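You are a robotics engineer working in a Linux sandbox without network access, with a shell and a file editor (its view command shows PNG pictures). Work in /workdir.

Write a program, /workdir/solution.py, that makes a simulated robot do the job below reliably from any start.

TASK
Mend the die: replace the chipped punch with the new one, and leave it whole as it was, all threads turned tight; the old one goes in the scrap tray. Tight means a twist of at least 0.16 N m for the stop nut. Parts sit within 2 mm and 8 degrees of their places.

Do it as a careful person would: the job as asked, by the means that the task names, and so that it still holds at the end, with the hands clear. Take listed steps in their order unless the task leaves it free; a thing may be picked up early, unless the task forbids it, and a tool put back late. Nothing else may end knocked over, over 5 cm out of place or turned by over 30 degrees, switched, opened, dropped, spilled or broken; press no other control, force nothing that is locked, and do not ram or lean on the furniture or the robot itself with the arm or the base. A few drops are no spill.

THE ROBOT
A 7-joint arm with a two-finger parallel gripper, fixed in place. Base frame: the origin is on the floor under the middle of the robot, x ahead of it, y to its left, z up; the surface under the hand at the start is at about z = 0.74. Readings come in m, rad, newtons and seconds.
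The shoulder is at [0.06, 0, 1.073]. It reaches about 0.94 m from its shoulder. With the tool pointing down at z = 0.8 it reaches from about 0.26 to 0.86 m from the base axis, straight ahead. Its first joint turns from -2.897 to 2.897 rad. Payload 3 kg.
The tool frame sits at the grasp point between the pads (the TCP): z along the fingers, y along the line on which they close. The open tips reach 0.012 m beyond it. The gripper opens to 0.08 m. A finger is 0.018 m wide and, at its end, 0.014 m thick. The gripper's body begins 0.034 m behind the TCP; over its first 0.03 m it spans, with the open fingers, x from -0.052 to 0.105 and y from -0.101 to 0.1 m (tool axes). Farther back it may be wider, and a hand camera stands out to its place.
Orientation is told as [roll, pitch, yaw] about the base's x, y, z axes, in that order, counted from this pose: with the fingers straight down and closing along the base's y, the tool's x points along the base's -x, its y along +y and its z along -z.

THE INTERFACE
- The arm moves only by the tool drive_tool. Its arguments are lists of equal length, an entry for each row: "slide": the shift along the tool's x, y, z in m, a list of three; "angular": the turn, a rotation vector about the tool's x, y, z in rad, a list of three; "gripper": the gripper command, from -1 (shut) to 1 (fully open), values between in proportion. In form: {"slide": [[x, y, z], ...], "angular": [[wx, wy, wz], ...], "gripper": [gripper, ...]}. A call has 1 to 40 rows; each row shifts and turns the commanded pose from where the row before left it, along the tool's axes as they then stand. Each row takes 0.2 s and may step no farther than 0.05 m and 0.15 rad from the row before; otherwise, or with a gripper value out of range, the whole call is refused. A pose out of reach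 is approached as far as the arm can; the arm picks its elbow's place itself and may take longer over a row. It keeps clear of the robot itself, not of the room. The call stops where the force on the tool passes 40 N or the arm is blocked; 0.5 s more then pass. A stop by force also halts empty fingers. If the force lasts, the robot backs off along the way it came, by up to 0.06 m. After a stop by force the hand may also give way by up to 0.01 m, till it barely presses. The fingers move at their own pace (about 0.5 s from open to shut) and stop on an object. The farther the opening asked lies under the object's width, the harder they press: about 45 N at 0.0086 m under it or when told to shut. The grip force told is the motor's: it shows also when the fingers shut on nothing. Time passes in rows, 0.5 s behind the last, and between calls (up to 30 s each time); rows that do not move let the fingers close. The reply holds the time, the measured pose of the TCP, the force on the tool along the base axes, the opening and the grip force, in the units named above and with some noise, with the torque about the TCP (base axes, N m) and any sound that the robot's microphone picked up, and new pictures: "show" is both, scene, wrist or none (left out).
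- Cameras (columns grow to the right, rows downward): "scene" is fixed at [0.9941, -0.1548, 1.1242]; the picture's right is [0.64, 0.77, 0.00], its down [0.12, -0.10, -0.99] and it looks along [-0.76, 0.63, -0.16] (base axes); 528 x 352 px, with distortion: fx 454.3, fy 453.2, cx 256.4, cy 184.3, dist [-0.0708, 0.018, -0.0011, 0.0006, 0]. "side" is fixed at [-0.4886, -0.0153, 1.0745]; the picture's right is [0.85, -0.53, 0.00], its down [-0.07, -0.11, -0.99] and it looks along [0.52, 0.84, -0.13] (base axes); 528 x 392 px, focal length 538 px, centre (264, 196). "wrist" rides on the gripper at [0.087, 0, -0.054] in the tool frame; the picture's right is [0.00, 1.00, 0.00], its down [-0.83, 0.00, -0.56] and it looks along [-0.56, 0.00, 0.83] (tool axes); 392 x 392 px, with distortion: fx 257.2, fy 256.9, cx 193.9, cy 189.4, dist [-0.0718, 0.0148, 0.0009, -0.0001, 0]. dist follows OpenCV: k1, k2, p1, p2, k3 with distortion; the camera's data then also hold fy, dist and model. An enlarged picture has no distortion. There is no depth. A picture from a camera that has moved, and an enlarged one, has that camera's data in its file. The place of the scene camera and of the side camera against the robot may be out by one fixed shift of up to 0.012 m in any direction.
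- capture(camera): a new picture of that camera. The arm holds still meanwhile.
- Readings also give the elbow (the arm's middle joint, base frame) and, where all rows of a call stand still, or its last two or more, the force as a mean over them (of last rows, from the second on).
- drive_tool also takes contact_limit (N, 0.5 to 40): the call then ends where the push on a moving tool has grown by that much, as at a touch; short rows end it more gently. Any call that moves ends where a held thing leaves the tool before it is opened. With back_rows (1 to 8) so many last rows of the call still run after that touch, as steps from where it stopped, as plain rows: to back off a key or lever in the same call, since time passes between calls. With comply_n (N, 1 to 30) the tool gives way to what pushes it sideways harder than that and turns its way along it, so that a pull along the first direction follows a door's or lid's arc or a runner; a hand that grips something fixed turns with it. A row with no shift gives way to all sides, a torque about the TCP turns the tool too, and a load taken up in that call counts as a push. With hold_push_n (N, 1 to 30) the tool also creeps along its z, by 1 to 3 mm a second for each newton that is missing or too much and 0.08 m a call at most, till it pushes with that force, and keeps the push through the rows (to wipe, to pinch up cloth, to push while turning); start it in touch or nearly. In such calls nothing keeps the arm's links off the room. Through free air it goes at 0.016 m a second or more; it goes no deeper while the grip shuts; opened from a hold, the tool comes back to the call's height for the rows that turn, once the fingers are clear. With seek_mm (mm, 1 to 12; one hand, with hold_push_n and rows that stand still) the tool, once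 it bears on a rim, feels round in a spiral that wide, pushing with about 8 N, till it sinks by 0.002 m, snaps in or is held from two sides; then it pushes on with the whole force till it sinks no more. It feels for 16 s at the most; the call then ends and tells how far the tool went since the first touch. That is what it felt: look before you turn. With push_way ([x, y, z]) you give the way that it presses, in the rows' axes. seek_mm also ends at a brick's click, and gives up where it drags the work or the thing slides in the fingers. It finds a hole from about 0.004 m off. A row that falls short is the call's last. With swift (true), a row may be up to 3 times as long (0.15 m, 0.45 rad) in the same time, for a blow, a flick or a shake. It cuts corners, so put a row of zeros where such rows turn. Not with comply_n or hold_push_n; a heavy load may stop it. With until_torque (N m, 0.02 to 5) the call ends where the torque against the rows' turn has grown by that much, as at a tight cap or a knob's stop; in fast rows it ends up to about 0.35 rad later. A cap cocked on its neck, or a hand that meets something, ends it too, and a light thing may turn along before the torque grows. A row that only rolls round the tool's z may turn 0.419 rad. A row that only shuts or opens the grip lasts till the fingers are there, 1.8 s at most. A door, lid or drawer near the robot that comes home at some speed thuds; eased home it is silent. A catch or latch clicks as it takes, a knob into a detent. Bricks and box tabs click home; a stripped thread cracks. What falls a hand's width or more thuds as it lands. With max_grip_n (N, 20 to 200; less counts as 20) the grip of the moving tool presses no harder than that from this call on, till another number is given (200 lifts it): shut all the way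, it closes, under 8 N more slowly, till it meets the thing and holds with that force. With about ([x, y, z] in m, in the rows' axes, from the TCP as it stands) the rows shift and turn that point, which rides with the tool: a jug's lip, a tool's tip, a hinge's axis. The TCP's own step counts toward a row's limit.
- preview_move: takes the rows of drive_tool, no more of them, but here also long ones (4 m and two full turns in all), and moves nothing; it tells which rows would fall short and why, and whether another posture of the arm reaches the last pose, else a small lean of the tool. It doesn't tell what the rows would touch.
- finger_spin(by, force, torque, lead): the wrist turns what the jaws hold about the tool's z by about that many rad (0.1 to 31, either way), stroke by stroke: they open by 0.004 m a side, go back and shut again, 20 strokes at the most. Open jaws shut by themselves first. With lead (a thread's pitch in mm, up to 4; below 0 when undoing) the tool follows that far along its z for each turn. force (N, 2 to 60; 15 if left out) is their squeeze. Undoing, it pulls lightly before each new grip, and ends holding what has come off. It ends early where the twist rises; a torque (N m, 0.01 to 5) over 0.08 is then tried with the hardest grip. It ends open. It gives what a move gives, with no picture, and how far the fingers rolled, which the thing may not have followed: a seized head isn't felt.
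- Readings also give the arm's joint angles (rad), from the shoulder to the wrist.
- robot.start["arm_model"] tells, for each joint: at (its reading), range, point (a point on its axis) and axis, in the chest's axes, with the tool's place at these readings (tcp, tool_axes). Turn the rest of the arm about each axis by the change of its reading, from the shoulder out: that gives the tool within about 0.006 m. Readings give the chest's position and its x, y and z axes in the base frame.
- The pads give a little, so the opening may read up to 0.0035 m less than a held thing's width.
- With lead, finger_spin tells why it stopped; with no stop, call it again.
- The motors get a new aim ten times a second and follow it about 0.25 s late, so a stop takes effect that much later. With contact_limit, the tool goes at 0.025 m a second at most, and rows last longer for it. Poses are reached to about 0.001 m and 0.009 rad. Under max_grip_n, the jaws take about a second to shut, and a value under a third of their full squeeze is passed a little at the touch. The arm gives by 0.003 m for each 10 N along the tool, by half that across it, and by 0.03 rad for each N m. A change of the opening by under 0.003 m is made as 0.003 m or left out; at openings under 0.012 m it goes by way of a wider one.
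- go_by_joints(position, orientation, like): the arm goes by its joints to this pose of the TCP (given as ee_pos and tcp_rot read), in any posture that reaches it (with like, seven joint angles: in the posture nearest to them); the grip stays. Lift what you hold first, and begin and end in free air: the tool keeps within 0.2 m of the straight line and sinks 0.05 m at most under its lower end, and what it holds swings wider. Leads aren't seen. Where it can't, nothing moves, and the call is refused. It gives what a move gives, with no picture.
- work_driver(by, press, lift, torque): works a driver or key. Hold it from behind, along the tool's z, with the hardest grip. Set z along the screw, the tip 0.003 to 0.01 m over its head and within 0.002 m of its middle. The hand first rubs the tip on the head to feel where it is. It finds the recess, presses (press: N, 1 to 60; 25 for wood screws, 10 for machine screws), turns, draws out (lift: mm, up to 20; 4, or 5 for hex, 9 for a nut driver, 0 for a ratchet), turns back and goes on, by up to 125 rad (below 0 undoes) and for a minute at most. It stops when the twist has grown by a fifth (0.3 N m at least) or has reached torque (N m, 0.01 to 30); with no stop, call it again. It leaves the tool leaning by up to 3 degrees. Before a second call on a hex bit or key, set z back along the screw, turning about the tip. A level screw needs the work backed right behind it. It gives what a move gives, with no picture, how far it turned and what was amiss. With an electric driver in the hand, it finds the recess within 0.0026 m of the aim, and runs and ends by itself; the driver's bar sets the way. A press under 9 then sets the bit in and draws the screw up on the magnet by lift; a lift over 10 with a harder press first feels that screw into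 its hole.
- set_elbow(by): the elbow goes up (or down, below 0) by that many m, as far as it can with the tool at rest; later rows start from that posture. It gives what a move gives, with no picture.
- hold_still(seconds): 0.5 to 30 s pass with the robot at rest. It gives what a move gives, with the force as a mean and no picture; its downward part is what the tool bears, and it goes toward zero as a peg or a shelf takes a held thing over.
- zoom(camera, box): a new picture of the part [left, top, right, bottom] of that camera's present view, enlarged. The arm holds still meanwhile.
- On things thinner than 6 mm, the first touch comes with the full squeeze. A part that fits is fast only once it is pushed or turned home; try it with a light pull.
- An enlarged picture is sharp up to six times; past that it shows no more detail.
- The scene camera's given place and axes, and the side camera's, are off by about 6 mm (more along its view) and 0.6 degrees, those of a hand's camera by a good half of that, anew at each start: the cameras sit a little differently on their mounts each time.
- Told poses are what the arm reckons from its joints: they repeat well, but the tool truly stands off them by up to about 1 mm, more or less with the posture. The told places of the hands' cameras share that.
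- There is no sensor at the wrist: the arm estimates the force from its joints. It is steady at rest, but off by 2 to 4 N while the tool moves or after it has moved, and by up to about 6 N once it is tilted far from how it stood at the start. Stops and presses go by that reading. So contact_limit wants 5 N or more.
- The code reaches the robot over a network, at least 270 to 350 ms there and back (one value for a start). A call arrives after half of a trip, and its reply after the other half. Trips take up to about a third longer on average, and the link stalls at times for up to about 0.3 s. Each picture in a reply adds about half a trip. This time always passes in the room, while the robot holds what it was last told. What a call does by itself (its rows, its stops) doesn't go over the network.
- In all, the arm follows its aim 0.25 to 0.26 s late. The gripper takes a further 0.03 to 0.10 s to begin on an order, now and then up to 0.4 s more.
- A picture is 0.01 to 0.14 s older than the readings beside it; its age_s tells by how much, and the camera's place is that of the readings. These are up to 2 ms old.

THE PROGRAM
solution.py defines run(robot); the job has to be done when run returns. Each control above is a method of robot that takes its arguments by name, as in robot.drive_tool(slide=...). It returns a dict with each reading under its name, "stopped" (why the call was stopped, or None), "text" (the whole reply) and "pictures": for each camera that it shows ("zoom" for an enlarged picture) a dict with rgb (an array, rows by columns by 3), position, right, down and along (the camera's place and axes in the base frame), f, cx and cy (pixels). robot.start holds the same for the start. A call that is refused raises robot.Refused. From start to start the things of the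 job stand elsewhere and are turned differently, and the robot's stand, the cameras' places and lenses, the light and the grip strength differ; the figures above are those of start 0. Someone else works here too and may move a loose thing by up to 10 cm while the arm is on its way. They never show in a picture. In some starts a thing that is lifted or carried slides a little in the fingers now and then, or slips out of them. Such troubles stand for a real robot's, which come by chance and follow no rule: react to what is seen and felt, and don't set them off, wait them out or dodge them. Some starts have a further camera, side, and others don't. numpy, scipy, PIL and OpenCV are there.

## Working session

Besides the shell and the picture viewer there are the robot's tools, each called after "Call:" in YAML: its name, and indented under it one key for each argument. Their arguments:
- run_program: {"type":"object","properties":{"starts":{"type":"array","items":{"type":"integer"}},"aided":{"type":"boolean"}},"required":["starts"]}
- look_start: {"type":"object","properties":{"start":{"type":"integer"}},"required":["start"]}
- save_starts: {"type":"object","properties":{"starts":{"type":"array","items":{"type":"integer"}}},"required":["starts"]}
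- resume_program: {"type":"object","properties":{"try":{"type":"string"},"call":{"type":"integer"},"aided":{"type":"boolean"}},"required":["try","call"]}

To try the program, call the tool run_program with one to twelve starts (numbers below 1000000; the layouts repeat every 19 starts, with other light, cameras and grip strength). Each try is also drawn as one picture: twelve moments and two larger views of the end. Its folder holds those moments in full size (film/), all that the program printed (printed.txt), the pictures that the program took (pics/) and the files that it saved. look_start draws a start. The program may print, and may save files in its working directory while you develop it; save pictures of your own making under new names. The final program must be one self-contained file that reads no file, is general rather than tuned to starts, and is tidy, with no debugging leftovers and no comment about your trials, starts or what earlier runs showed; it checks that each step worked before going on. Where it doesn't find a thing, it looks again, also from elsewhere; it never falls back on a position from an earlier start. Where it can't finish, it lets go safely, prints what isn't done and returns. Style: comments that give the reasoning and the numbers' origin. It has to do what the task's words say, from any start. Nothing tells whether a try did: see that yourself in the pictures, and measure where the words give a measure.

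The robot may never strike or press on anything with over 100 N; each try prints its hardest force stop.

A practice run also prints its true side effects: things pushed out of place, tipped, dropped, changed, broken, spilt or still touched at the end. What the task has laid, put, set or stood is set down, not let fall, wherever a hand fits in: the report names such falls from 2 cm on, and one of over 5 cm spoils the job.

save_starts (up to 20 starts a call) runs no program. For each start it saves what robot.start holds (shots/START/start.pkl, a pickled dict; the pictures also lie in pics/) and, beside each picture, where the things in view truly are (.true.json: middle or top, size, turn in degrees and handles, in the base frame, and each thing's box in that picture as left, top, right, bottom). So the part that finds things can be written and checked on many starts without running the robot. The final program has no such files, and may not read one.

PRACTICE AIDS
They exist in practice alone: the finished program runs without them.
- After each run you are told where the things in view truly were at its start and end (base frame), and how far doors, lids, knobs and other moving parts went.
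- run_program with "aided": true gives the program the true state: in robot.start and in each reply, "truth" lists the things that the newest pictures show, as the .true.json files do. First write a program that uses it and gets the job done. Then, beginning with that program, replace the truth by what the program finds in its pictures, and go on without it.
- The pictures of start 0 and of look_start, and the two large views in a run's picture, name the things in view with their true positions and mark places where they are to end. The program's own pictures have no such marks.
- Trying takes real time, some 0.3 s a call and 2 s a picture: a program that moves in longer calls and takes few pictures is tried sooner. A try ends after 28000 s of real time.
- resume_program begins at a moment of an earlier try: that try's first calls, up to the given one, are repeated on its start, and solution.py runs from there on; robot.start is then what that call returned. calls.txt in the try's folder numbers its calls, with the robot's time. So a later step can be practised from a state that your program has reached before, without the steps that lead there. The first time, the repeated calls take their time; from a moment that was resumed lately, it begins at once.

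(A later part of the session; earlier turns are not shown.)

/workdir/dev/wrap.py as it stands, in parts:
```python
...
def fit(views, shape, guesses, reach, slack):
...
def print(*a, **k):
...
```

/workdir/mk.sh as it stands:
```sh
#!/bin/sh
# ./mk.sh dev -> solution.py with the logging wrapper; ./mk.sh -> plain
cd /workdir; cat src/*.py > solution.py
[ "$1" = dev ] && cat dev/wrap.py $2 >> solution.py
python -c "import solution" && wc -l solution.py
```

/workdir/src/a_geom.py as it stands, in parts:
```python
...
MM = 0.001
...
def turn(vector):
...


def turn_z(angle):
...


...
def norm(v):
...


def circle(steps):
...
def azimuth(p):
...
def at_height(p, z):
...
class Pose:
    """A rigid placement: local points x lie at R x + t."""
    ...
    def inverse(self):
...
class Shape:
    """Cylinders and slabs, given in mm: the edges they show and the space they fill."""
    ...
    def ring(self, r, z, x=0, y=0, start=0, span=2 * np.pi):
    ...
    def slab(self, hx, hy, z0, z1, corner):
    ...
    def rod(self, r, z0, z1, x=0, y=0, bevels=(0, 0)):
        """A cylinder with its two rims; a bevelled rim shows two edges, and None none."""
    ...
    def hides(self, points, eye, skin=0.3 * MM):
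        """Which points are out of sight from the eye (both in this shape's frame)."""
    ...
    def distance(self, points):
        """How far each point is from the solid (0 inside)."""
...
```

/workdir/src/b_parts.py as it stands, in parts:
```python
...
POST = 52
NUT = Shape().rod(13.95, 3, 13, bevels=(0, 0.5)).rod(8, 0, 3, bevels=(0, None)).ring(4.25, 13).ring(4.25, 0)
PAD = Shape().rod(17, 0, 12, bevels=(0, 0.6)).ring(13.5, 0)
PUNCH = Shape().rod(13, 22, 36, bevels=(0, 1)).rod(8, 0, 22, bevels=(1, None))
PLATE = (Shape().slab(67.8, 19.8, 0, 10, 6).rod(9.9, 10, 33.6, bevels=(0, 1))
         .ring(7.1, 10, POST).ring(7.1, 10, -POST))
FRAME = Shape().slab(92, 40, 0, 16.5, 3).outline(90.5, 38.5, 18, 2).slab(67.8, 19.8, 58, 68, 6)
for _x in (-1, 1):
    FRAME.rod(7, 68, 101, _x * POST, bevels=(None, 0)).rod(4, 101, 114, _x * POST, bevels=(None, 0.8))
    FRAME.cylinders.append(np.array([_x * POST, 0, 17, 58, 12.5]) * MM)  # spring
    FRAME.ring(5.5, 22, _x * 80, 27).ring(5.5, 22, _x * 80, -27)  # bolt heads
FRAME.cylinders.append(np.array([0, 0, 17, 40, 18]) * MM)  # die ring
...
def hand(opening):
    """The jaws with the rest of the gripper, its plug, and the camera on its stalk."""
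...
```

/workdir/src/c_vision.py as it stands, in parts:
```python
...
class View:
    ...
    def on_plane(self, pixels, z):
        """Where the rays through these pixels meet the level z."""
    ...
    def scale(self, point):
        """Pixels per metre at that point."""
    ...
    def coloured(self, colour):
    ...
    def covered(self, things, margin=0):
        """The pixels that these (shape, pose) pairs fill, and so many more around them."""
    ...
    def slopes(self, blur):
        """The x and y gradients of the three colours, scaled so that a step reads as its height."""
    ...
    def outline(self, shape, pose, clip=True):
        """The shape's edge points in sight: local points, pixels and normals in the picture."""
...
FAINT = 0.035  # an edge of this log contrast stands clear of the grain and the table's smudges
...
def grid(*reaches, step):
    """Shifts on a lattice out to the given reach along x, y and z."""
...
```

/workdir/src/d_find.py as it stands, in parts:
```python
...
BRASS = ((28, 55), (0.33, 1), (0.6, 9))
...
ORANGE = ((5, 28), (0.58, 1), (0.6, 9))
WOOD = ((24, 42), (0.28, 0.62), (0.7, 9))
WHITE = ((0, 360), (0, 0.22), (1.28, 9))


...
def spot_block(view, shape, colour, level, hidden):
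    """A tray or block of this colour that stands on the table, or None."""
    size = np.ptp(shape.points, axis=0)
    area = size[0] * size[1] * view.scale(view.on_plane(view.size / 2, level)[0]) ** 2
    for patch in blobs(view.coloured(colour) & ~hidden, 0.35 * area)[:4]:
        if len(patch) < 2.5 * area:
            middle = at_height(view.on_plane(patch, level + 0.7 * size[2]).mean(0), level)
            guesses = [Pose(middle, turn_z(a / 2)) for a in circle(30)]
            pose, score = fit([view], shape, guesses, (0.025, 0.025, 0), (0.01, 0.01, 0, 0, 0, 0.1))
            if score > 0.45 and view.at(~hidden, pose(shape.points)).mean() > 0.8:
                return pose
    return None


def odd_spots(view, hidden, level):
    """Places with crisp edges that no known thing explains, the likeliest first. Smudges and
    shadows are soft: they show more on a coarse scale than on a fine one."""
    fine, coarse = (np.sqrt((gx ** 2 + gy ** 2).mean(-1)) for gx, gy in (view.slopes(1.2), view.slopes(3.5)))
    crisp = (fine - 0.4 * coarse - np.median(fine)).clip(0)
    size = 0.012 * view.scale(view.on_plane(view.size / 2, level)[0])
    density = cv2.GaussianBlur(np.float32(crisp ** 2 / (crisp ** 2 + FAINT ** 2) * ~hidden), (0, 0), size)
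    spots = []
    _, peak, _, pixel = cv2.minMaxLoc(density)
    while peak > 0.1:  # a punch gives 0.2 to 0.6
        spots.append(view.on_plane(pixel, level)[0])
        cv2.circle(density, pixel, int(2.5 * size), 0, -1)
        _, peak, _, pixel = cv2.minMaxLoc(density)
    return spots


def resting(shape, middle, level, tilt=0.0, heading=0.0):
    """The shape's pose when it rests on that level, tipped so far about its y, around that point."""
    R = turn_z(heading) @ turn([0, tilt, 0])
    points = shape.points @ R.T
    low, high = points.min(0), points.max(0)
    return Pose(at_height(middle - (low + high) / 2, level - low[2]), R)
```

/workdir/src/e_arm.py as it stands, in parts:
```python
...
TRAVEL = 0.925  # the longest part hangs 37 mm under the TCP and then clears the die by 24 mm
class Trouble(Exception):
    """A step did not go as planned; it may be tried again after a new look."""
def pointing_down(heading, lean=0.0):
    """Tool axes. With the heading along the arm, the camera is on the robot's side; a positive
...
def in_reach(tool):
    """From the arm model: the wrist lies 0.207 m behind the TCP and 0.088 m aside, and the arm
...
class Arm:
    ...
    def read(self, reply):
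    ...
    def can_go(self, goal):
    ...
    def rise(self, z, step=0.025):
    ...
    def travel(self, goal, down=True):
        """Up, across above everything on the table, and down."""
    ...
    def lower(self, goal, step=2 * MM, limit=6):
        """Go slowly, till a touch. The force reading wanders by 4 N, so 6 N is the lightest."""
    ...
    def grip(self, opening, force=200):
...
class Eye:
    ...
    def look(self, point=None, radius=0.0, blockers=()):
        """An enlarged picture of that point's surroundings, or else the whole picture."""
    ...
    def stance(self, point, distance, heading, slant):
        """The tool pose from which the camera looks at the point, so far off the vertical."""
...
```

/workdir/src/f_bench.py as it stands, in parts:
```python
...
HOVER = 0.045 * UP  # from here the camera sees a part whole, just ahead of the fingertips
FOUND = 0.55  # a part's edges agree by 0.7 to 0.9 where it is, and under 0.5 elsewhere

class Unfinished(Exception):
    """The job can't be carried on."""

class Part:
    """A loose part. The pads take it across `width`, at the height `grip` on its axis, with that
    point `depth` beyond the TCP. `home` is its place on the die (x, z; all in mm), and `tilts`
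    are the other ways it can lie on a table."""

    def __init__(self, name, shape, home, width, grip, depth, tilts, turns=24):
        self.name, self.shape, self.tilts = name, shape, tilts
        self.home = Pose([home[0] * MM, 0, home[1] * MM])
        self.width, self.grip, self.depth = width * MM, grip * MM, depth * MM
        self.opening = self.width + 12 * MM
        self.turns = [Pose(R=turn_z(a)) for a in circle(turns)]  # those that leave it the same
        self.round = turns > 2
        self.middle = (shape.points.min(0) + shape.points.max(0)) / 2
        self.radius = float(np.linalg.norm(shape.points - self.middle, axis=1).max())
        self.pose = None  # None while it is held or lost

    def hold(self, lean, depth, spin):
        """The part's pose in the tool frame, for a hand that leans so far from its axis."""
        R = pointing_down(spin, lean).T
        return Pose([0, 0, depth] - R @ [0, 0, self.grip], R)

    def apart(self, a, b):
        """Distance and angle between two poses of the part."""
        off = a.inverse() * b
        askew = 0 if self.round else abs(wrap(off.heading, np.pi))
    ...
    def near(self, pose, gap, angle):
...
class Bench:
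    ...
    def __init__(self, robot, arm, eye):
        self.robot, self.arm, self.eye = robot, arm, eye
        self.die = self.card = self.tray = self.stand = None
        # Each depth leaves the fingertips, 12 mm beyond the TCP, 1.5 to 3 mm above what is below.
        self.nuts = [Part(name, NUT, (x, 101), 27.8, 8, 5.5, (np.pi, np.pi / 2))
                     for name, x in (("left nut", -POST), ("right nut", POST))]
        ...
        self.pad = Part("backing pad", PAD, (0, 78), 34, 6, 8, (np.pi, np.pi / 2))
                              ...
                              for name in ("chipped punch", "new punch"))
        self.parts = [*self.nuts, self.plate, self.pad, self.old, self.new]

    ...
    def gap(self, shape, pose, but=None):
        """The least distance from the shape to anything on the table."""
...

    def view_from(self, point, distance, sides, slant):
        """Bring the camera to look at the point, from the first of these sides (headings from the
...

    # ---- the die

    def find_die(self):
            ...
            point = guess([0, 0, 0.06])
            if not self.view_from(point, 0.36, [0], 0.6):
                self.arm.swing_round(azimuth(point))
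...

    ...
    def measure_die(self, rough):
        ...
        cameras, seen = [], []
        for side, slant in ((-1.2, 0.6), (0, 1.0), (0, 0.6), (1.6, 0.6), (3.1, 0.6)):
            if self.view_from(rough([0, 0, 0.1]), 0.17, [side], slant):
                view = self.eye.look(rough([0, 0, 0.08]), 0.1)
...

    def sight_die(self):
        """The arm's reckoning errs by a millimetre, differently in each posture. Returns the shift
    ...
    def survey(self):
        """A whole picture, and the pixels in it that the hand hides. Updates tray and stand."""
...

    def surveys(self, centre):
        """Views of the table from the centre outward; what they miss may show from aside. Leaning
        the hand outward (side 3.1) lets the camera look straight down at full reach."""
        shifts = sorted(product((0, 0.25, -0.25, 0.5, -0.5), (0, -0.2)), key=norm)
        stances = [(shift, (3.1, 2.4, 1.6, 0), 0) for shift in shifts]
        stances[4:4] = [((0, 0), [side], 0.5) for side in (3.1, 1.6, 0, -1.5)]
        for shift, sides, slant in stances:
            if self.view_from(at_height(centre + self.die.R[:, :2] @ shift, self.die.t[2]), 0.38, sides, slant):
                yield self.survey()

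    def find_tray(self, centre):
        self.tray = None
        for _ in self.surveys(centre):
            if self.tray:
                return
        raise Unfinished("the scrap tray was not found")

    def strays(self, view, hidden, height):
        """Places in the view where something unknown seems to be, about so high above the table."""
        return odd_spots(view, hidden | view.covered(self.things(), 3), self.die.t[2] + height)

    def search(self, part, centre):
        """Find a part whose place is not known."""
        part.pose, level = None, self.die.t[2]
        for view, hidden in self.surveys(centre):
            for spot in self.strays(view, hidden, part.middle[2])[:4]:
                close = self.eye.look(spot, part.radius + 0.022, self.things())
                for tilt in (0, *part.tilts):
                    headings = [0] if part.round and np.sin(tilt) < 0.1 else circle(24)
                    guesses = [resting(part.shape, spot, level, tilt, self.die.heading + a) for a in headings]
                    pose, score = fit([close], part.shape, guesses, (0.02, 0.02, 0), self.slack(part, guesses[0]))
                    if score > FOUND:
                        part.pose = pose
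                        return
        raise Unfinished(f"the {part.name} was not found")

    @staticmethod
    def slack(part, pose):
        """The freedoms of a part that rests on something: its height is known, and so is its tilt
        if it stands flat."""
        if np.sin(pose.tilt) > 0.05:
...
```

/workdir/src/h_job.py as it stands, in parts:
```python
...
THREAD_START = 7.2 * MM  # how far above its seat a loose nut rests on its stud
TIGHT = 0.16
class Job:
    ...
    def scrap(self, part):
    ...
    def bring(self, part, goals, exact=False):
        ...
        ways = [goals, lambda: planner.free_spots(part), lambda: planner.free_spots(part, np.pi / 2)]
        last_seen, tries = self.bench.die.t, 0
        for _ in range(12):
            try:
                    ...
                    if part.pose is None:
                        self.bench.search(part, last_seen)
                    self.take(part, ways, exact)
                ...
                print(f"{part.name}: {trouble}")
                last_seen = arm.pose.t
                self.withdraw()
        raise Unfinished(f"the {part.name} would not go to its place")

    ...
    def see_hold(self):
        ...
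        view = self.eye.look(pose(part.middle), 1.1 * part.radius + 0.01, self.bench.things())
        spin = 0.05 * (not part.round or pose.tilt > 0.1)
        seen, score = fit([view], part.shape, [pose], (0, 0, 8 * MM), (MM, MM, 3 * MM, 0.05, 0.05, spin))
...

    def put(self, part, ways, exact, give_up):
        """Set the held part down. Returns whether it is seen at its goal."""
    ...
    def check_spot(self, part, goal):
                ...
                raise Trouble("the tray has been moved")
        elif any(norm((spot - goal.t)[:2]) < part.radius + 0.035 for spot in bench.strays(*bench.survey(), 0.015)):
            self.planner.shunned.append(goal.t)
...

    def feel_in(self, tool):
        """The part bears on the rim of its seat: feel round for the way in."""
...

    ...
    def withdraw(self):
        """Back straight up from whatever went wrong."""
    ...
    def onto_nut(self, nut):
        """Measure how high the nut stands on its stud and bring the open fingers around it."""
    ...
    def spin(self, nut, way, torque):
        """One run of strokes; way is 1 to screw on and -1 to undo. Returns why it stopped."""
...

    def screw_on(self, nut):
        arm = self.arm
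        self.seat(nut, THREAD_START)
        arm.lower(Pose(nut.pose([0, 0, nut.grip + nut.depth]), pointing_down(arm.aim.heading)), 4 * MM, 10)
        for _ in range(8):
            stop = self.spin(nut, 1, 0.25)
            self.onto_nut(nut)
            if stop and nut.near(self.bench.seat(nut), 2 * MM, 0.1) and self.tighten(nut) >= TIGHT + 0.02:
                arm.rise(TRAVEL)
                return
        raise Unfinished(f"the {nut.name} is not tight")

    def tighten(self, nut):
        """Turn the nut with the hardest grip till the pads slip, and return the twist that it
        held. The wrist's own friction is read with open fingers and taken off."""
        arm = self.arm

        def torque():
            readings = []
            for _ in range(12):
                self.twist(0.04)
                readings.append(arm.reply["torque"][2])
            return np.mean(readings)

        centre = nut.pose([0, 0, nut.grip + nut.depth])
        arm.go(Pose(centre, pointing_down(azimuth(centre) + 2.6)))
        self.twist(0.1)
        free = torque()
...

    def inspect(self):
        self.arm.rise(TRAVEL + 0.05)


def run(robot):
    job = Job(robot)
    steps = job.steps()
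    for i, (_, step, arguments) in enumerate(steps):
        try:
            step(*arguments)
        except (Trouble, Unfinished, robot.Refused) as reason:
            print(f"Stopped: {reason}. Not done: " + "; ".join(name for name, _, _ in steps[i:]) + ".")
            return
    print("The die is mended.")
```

```bash
cd /workdir && grep -h "fit spot_block" runs/017_*/trace.txt | awk '{print $3,$4}' | sort | uniq -c | awk '{printf "%s:%s(%s) ",$2,$3,$1}'; python - <<'E'
import re
s=open('src/b_parts.py').read()
s=s.replace("FRAME = Shape().slab(92, 40, 0, 16.5, 3).outline(90.5, 38.5, 18, 2).slab(67.8, 19.8, 58, 68, 6)","FRAME = Shape().slab(91.7, 39.7, 0, 16.7, 3).slab(68, 20, 58, 67.9, 6)")
s=s.replace("FRAME.rod(7, 68, 101, _x * POST, bevels=(None, 0)).rod(4, 101, 114, _x * POST, bevels=(None, 0.8))","FRAME.rod(7, 68, 100.5, _x * POST, bevels=(None, 0)).rod(3.9, 100.5, 114, _x * POST, bevels=(None, 0.9))")
s=s.replace("FRAME.ring(5.5, 22, _x * 80, 27).ring(5.5, 22, _x * 80, -27)","FRAME.ring(5.5, 21.8, _x * 80, 27).ring(5.5, 21.8, _x * 80, -27)")
open('src/b_parts.py','w').write(s)

s=open('src/d_find.py').read()
s=s.replace('''WHITE = ((0, 360), (0, 0.22), (1.28, 9))
''','''RUST = ((5, 33), (0.35, 1), (0, 9))
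WHITE = ((0, 360), (0, 0.22), (1.28, 9))
BLACK = ((0, 360), (0, 1), (0, 0.5))
VIVID = ((0, 360), (0.33, 1), (0.3, 9))
''')
s=s.replace("score > 0.45 and view.at","score > 0.6 and view.at")
a=s.index("def odd_spots"); b=s.index("def resting")
s=s[:a]+'''def peaks(image, size, floor):
    """The pixels where the image, averaged over that size, is highest; the best first."""
    density, found = cv2.GaussianBlur(np.float32(image), (0, 0), size), []
    _, peak, _, pixel = cv2.minMaxLoc(density)
    while peak > floor:
        found.append(pixel)
        cv2.circle(density, pixel, int(2.5 * size), 0, -1)
        _, peak, _, pixel = cv2.minMaxLoc(density)
    return found


def crispness(view):
    """0 to 1 for each pixel: is it on the edge of a thing? Smudges and shadows are soft: they
    show more on a coarse scale than on a fine one."""
    fine, coarse = (np.sqrt((gx ** 2 + gy ** 2).mean(-1)) for gx, gy in (view.slopes(1.2), view.slopes(3.5)))
    crisp = (fine - 0.4 * coarse - np.median(fine)).clip(0)
    return crisp ** 2 / (crisp ** 2 + FAINT ** 2)


'''+s[b:]
open('src/d_find.py','w').write(s)

s=open('src/f_bench.py').read()
s=s.replace("FOUND = 0.55  # a part's edges agree by 0.7 to 0.9 where it is, and under 0.5 elsewhere","FOUND = 0.6  # a part's edges agree by 0.7 to 0.9 where it is, and under 0.5 elsewhere")
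a=s.index("class Part"); b=s.index("    def hold(self")
s=s[:a]+'''class Part:
    """A loose part. The pads take it across `width`, at the height `grip` on its axis, with that
    point `depth` beyond the TCP. `home` is its place on the die (x, z); all of these are in mm.
    Bare steel has no colour that would tell it from the table."""

    def __init__(self, name, shape, colour, home, width, grip, depth):
        self.name, self.shape, self.colour = name, shape, colour
        self.home = Pose([home[0] * MM, 0, home[1] * MM])
        self.width, self.grip, self.depth = width * MM, grip * MM, depth * MM
        self.opening = self.width + 12 * MM
        self.round = shape is not PLATE
        self.turns = [Pose(R=turn_z(a)) for a in circle(24 if self.round else 2)]  # that leave it the same
        self.middle = (shape.points.min(0) + shape.points.max(0)) / 2
        self.radius = float(np.linalg.norm(shape.points - self.middle, axis=1).max())
        self.pose = None  # None while it is held or lost

'''+s[b:]
a=s.index("        self.nuts = ["); b=s.index("        self.parts = [")
s=s[:a]+'''        self.nuts = [Part("left nut", NUT, BRASS, (-POST, 101), 28, 8, 5.5),
                     Part("right nut", NUT, BRASS, (POST, 101), 28, 8, 5.5)]
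        self.plate = Part("shank plate", PLATE, BLACK, (0, 90), 20, 24, 1)
        self.pad = Part("backing pad", PAD, ORANGE, (0, 78), 34, 6, 8)
        self.old = Part("chipped punch", PUNCH, RUST, (0, 46), 26, 29, 8)
        self.new = Part("new punch", PUNCH, None, (0, 46), 26, 29, 8)
'''+s[b:]
a=s.index("    def view_from"); b=s.index("    # ---- the die")
s=s[:a]+'''    def view_from(self, point, distance, stances):
        """Bring the camera to look at the point, from the first of the stances (the side, as a
        heading from the arm's own, and the slant) that the arm can manage. False if there is none."""
        for side, slant in stances:
            tool = self.eye.stance(point, distance, azimuth(point) + side, slant)
            if in_reach(tool) and self.gap(hand(80), tool) > 0.015 and self.arm.can_go(tool):
                self.arm.rise(TRAVEL)
                if not self.arm.held:
                    self.arm.opening = 0.08  # wide open, the fingers hide the least
                self.arm.travel(tool)
                return True
        return False

'''+s[b:]
s=s.replace("self.view_from(point, 0.36, [0], 0.6)","self.view_from(point, 0.36, [(0, 0.6)])")
s=s.replace("for side, slant in ((-1.2, 0.6)","for stance in ((-1.2, 0.6)").replace("0.17, [side], slant)","0.17, [stance])")
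a=s.index("    def surveys"); 
s=s[:a]+'''    def surveys(self, centre):
        """Views of the table from the centre outward; what they miss may show from aside. Leaning
        the hand outward (side 3.1) lets the camera look straight down at full reach."""
        shifts = sorted(product((0, 0.25, -0.25, 0.5, -0.5), (0, -0.2)), key=norm)
        looks = [(shift, [(side, 0) for side in (3.1, 2.4, 1.6, 0)]) for shift in shifts]
        looks[4:4] = [((0, 0), [(side, 0.5)]) for side in (0, 3.1, 1.6, -1.5)]
        for shift, stances in looks:
            if self.view_from(at_height(centre + self.die.R[:, :2] @ shift, self.die.t[2]), 0.38, stances):
                yield self.survey()

    def find_tray(self, centre):
        self.tray = None
        for _ in self.surveys(centre):
            if self.tray:
                return
        raise Unfinished("the scrap tray was not found")

    def landing(self, start, end, height):
        """The point on the way from start to end that is so high above the first thing it meets."""
        way = np.linspace(start, end, 200)
        hit = np.any([shape.distance(pose.inverse()(way)) == 0 for shape, pose in self.things()], axis=0)
        level = way[hit.argmax() if hit.any() else -1, 2] + height
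        return way[np.abs(way[:, 2] - level).argmin()]

    def sightings(self, view, hidden, colour, height):
        """Places where the view shows something unknown, with its middle about so high above what
        it rests on: patches of the colour or, with none, crisp edges that no known thing explains."""
        level, things = self.die.t[2], self.things()
        size = 0.012 * view.scale(view.on_plane(view.size / 2, level)[0])
        if colour is None:
            # Tray and stand may be unknown yet, or only partly in the picture.
            vivid = cv2.dilate(np.uint8(view.coloured(VIVID)), np.ones((7, 7), np.uint8)) > 0
            pixels = peaks(crispness(view) * ~(hidden | vivid | view.covered(things, 3)), size, 0.1)
        else:
            if colour is not BLACK:  # it would stand out even on top of the die
                things = [(shape, pose) for shape, pose in things if shape not in (FRAME, PLATE, PUNCH)]
            pixels = peaks(view.coloured(colour) & ~(hidden | view.covered(things, 3)), size, 0.12)
        return [self.landing(view.camera.t, view.on_plane(pixel, level)[0], height) for pixel in pixels]

    def search(self, part, centre, dropped=False):
        """Find a part whose place is not known. A dropped one is likely right below."""
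        part.pose, height = None, min(part.middle[2], 0.015)
        if dropped and self.examine(part, self.landing(centre, at_height(centre, self.die.t[2]), height)):
            return
        for view, hidden in self.surveys(centre):
            if any(self.examine(part, point) for point in self.sightings(view, hidden, part.colour, height)[:3]):
                return
        raise Unfinished(f"the {part.name} was not found")

    def examine(self, part, point):
        """Is the part about at that point? A close, slanting view tells that and how it lies."""
        stances = [(0, 0.4), (3.1, -0.35), (1.6, 0.4), (-1.5, 0.4), (3.1, 0.4), (3.1, 0)]

        def blocked(stance):
            camera = (self.eye.stance(point, 0.22, azimuth(point) + stance[0], stance[1]) * self.eye.told).t
            return sum(shape.hides(pose.inverse()(point + grid(0.02, 0.02, 0, step=0.02)), pose.inverse()(camera)).sum()
                       for shape, pose in self.things())

        if not self.view_from(point, 0.22, sorted(stances, key=blocked)):
            return False
        view = self.eye.look(point, part.radius + 0.022, self.things())
        best = (None, 0)
        # Standing, upside down or on its side at first; failing that, leaning on something.
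        for tilts in ((0,), (np.pi,), (1.45,), (0.4, 0.9, 2.2, 2.7)) if part.round else ((0,),):
            if best[1] < 0.72 or len(tilts) == 1:
                turns = [turn_z(self.die.heading + a) @ turn([0, tilt, 0]) for tilt in tilts
                         for a in ([0] if part.round and np.sin(tilt) < 0.1 else circle(24))]
                guesses = [Pose(point - R @ part.middle, R) for R in turns]
                if tilts == (0,) and norm(point - self.seat(part).t) < 0.05:
                    guesses.append(self.seat(part))
                found = fit([view], part.shape, guesses, (0.02, 0.02, 0), (0.005, 0.005, 0.008, 0.1, 0.1, 0.1))
                best = max(best, found, key=lambda result: result[1])
        if best[1] > FOUND and best[0](part.shape.points)[:, 2].min() > self.die.t[2] - 5 * MM:
            part.pose = levelled(best[0])
            if not part.near(self.seat(part), 0.03, 0.3):
                next(self.surveys(part.pose.t), None)  # to know what stands around it
        return part.pose is not None

    def see(self, part, reach):
        """Take the part's pose anew, if it is within reach of where it was thought to be."""
        view = self.eye.look(part.pose(part.middle), 1.1 * part.radius + reach, self.things(but=part))
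        pose, score = fit([view], part.shape, [part.pose], (reach, reach, 0), (0.005, 0.005, 0.002, 0.05, 0.05, 0.1))
        part.pose = levelled(pose) if score > FOUND else None
        if part.pose is None:
            raise Trouble("it is not where it should be")
'''
open('src/f_bench.py','w').write(s)

s=open('src/d_find.py').read()
s+='''

def levelled(pose):
    """A tilt of under two degrees is the fit's scatter: the thing stands flat."""
    return Pose(pose.t, turn_z(pose.heading)) if pose.tilt < 0.035 else pose
'''
open('src/d_find.py','w').write(s)

s=open('src/h_job.py').read()
s=s.replace('''        last_seen, tries = self.bench.die.t, 0
''','''        last_seen, dropped, tries = self.bench.die.t, False, 0
''').replace("self.bench.search(part, last_seen)","self.bench.search(part, last_seen, dropped)")
s=s.replace('''                last_seen = arm.pose.t
''','''                last_seen, dropped = arm.pose.t, bool(arm.held)
''')
a=s.index("        spin = 0.05 * (not part.round"); b=s.index("    def put(")
s=s[:a]+'''        pose, score = fit([view], part.shape, [pose], (0, 0, 8 * MM), (MM, MM, 3 * MM, 0.05, 0.05, 0.05))
        if score > FOUND:
            arm.hold = arm.pose.inverse() * pose

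'''+s[b:]
a=s.index("        elif any(norm((spot"); b=s.index("    def feel_in")
s=s[:a]+'''            return
        view, hidden = bench.survey()
        spots = [spot for colour in (None, VIVID) for spot in bench.sightings(view, hidden, colour, 0.01)]
        if spots and part.shape.distance(goal.inverse()(spots)).min() < 0.035:
            self.planner.shunned.append(goal.t)
            raise Trouble("the spot for it is not bare")

'''+s[b:]
a=s.index("    def screw_on"); b=s.index("    def tighten")
s=s[:a]+'''    def screw_on(self, nut):
        """A nut that will not run down is taken off and started anew."""
        for _ in range(3):
            self.seat(nut, THREAD_START)
            try:
                self.run_down(nut)
                return
            except Trouble as trouble:
                print(f"{nut.name}: {trouble}")
            finally:
                self.arm.grip(nut.opening)
                self.withdraw()
        raise Unfinished(f"the {nut.name} is not tight")

    def run_down(self, nut):
        arm, seat = self.arm, self.bench.seat(nut)
        if arm.lower(Pose(nut.pose([0, 0, nut.grip + nut.depth]), pointing_down(arm.aim.heading)), 4 * MM, 10):
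            raise Trouble("the fingers touched something on the way down")
        for _ in range(6):
            stop = self.spin(nut, 1, 0.25)
            self.onto_nut(nut)
            # The spinning stops short of tight, so the last turn is made with the hardest grip.
            if stop and nut.pose.t[2] < seat.t[2] + 2 * MM and self.tighten(nut) >= TIGHT + 0.02:
                return
        raise Trouble("it does not run down to its stop")

'''+s[b:]
a=s.index("    def inspect"); b=s.index("def run(robot)")
s=s[:a]+'''    def inspect(self):
        """The plate lies level under both nuts only if punch and pad are home beneath it."""
        bench = self.bench
        bench.view_from(bench.tray.t, 0.3, [(0, 0.3), (3.1, 0), (3.1, -0.35)])
        try:
            bench.see(bench.old, 0.015)
        except Trouble:
            bench.search(bench.old, bench.tray.t)
        if any(np.abs(bench.tray.inverse()(bench.old.pose(bench.old.middle))) > (0.052, 0.042, 0.03)):
            self.scrap(bench.old)
        bench.view_from(bench.die([0, 0, 0.1]), 0.2, [(0, 0.6), (3.1, 0)])
        shift = bench.sight_die()
        for part in (bench.plate, *bench.nuts):
            bench.see(part, 0.004)
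            if not part.near(shift * bench.seat(part), 2 * MM, np.radians(8)):
                raise Unfinished(f"the {part.name} is out of place")


'''+s[b:]
open('src/h_job.py','w').write(s)
E
./mk.sh dev
```

```text
STAND:0.76(1) STAND:0.78(1) STAND:0.79(1) STAND:0.90(2) STAND:0.91(5) STAND:0.92(20) STAND:0.93(13) STAND:0.94(2) STAND:0.95(3) STAND:0.96(2) TRAY:0.73(2) TRAY:0.75(1) TRAY:0.84(1) TRAY:0.87(1) TRAY:0.88(2) TRAY:0.90(2) TRAY:0.91(1) TRAY:0.92(1) TRAY:0.93(7) TRAY:0.94(4) TRAY:0.95(1) TRAY:0.96(1) 1421 solution.py
```

```bash
cd /workdir && python - <<'E'
s=open('src/f_bench.py').read()
s=s.replace('''    def sightings(self, view, hidden, colour, height):
        """Places where the view shows something unknown, with its middle about so high above what
        it rests on: patches of the colour or, with none, crisp edges that no known thing explains."""
        level, things = self.die.t[2], self.things()
        size = 0.012 * view.scale(view.on_plane(view.size / 2, level)[0])
''','''    def sightings(self, view, hidden, colour, radius):
        """Places where the view shows something unknown of about that radius: patches of the
        colour or, with none, crisp edges that no known thing explains."""
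        level, things = self.die.t[2], self.things()
        size = 0.55 * radius * view.scale(view.on_plane(view.size / 2, level)[0])
''')
s=s.replace("view.on_plane(pixel, level)[0], height) for pixel in pixels]","view.on_plane(pixel, level)[0]) for pixel in pixels]")
s=s.replace('''    def landing(self, start, end, height):
        """The point on the way from start to end that is so high above the first thing it meets."""''','''    def landing(self, start, end):
        """Where on the way from start to end a part's middle could be: 12 mm above the first
        thing that the way meets."""''').replace("else -1, 2] + height","else -1, 2] + 0.012")
s=s.replace("        part.pose, height = None, min(part.middle[2], 0.015)\n","        part.pose = None\n").replace("at_height(centre, self.die.t[2]), height)","at_height(centre, self.die.t[2]))")
s=s.replace("part.colour, height)[:3]","part.colour, part.radius)[:4]")
open('src/f_bench.py','w').write(s)
s=open('src/h_job.py').read()
s=s.replace("bench.sightings(view, hidden, colour, 0.01)","bench.sightings(view, hidden, colour, 0.02)")
open('src/h_job.py','w').write(s)
E
./mk.sh dev
```

```text
1422 solution.py
```

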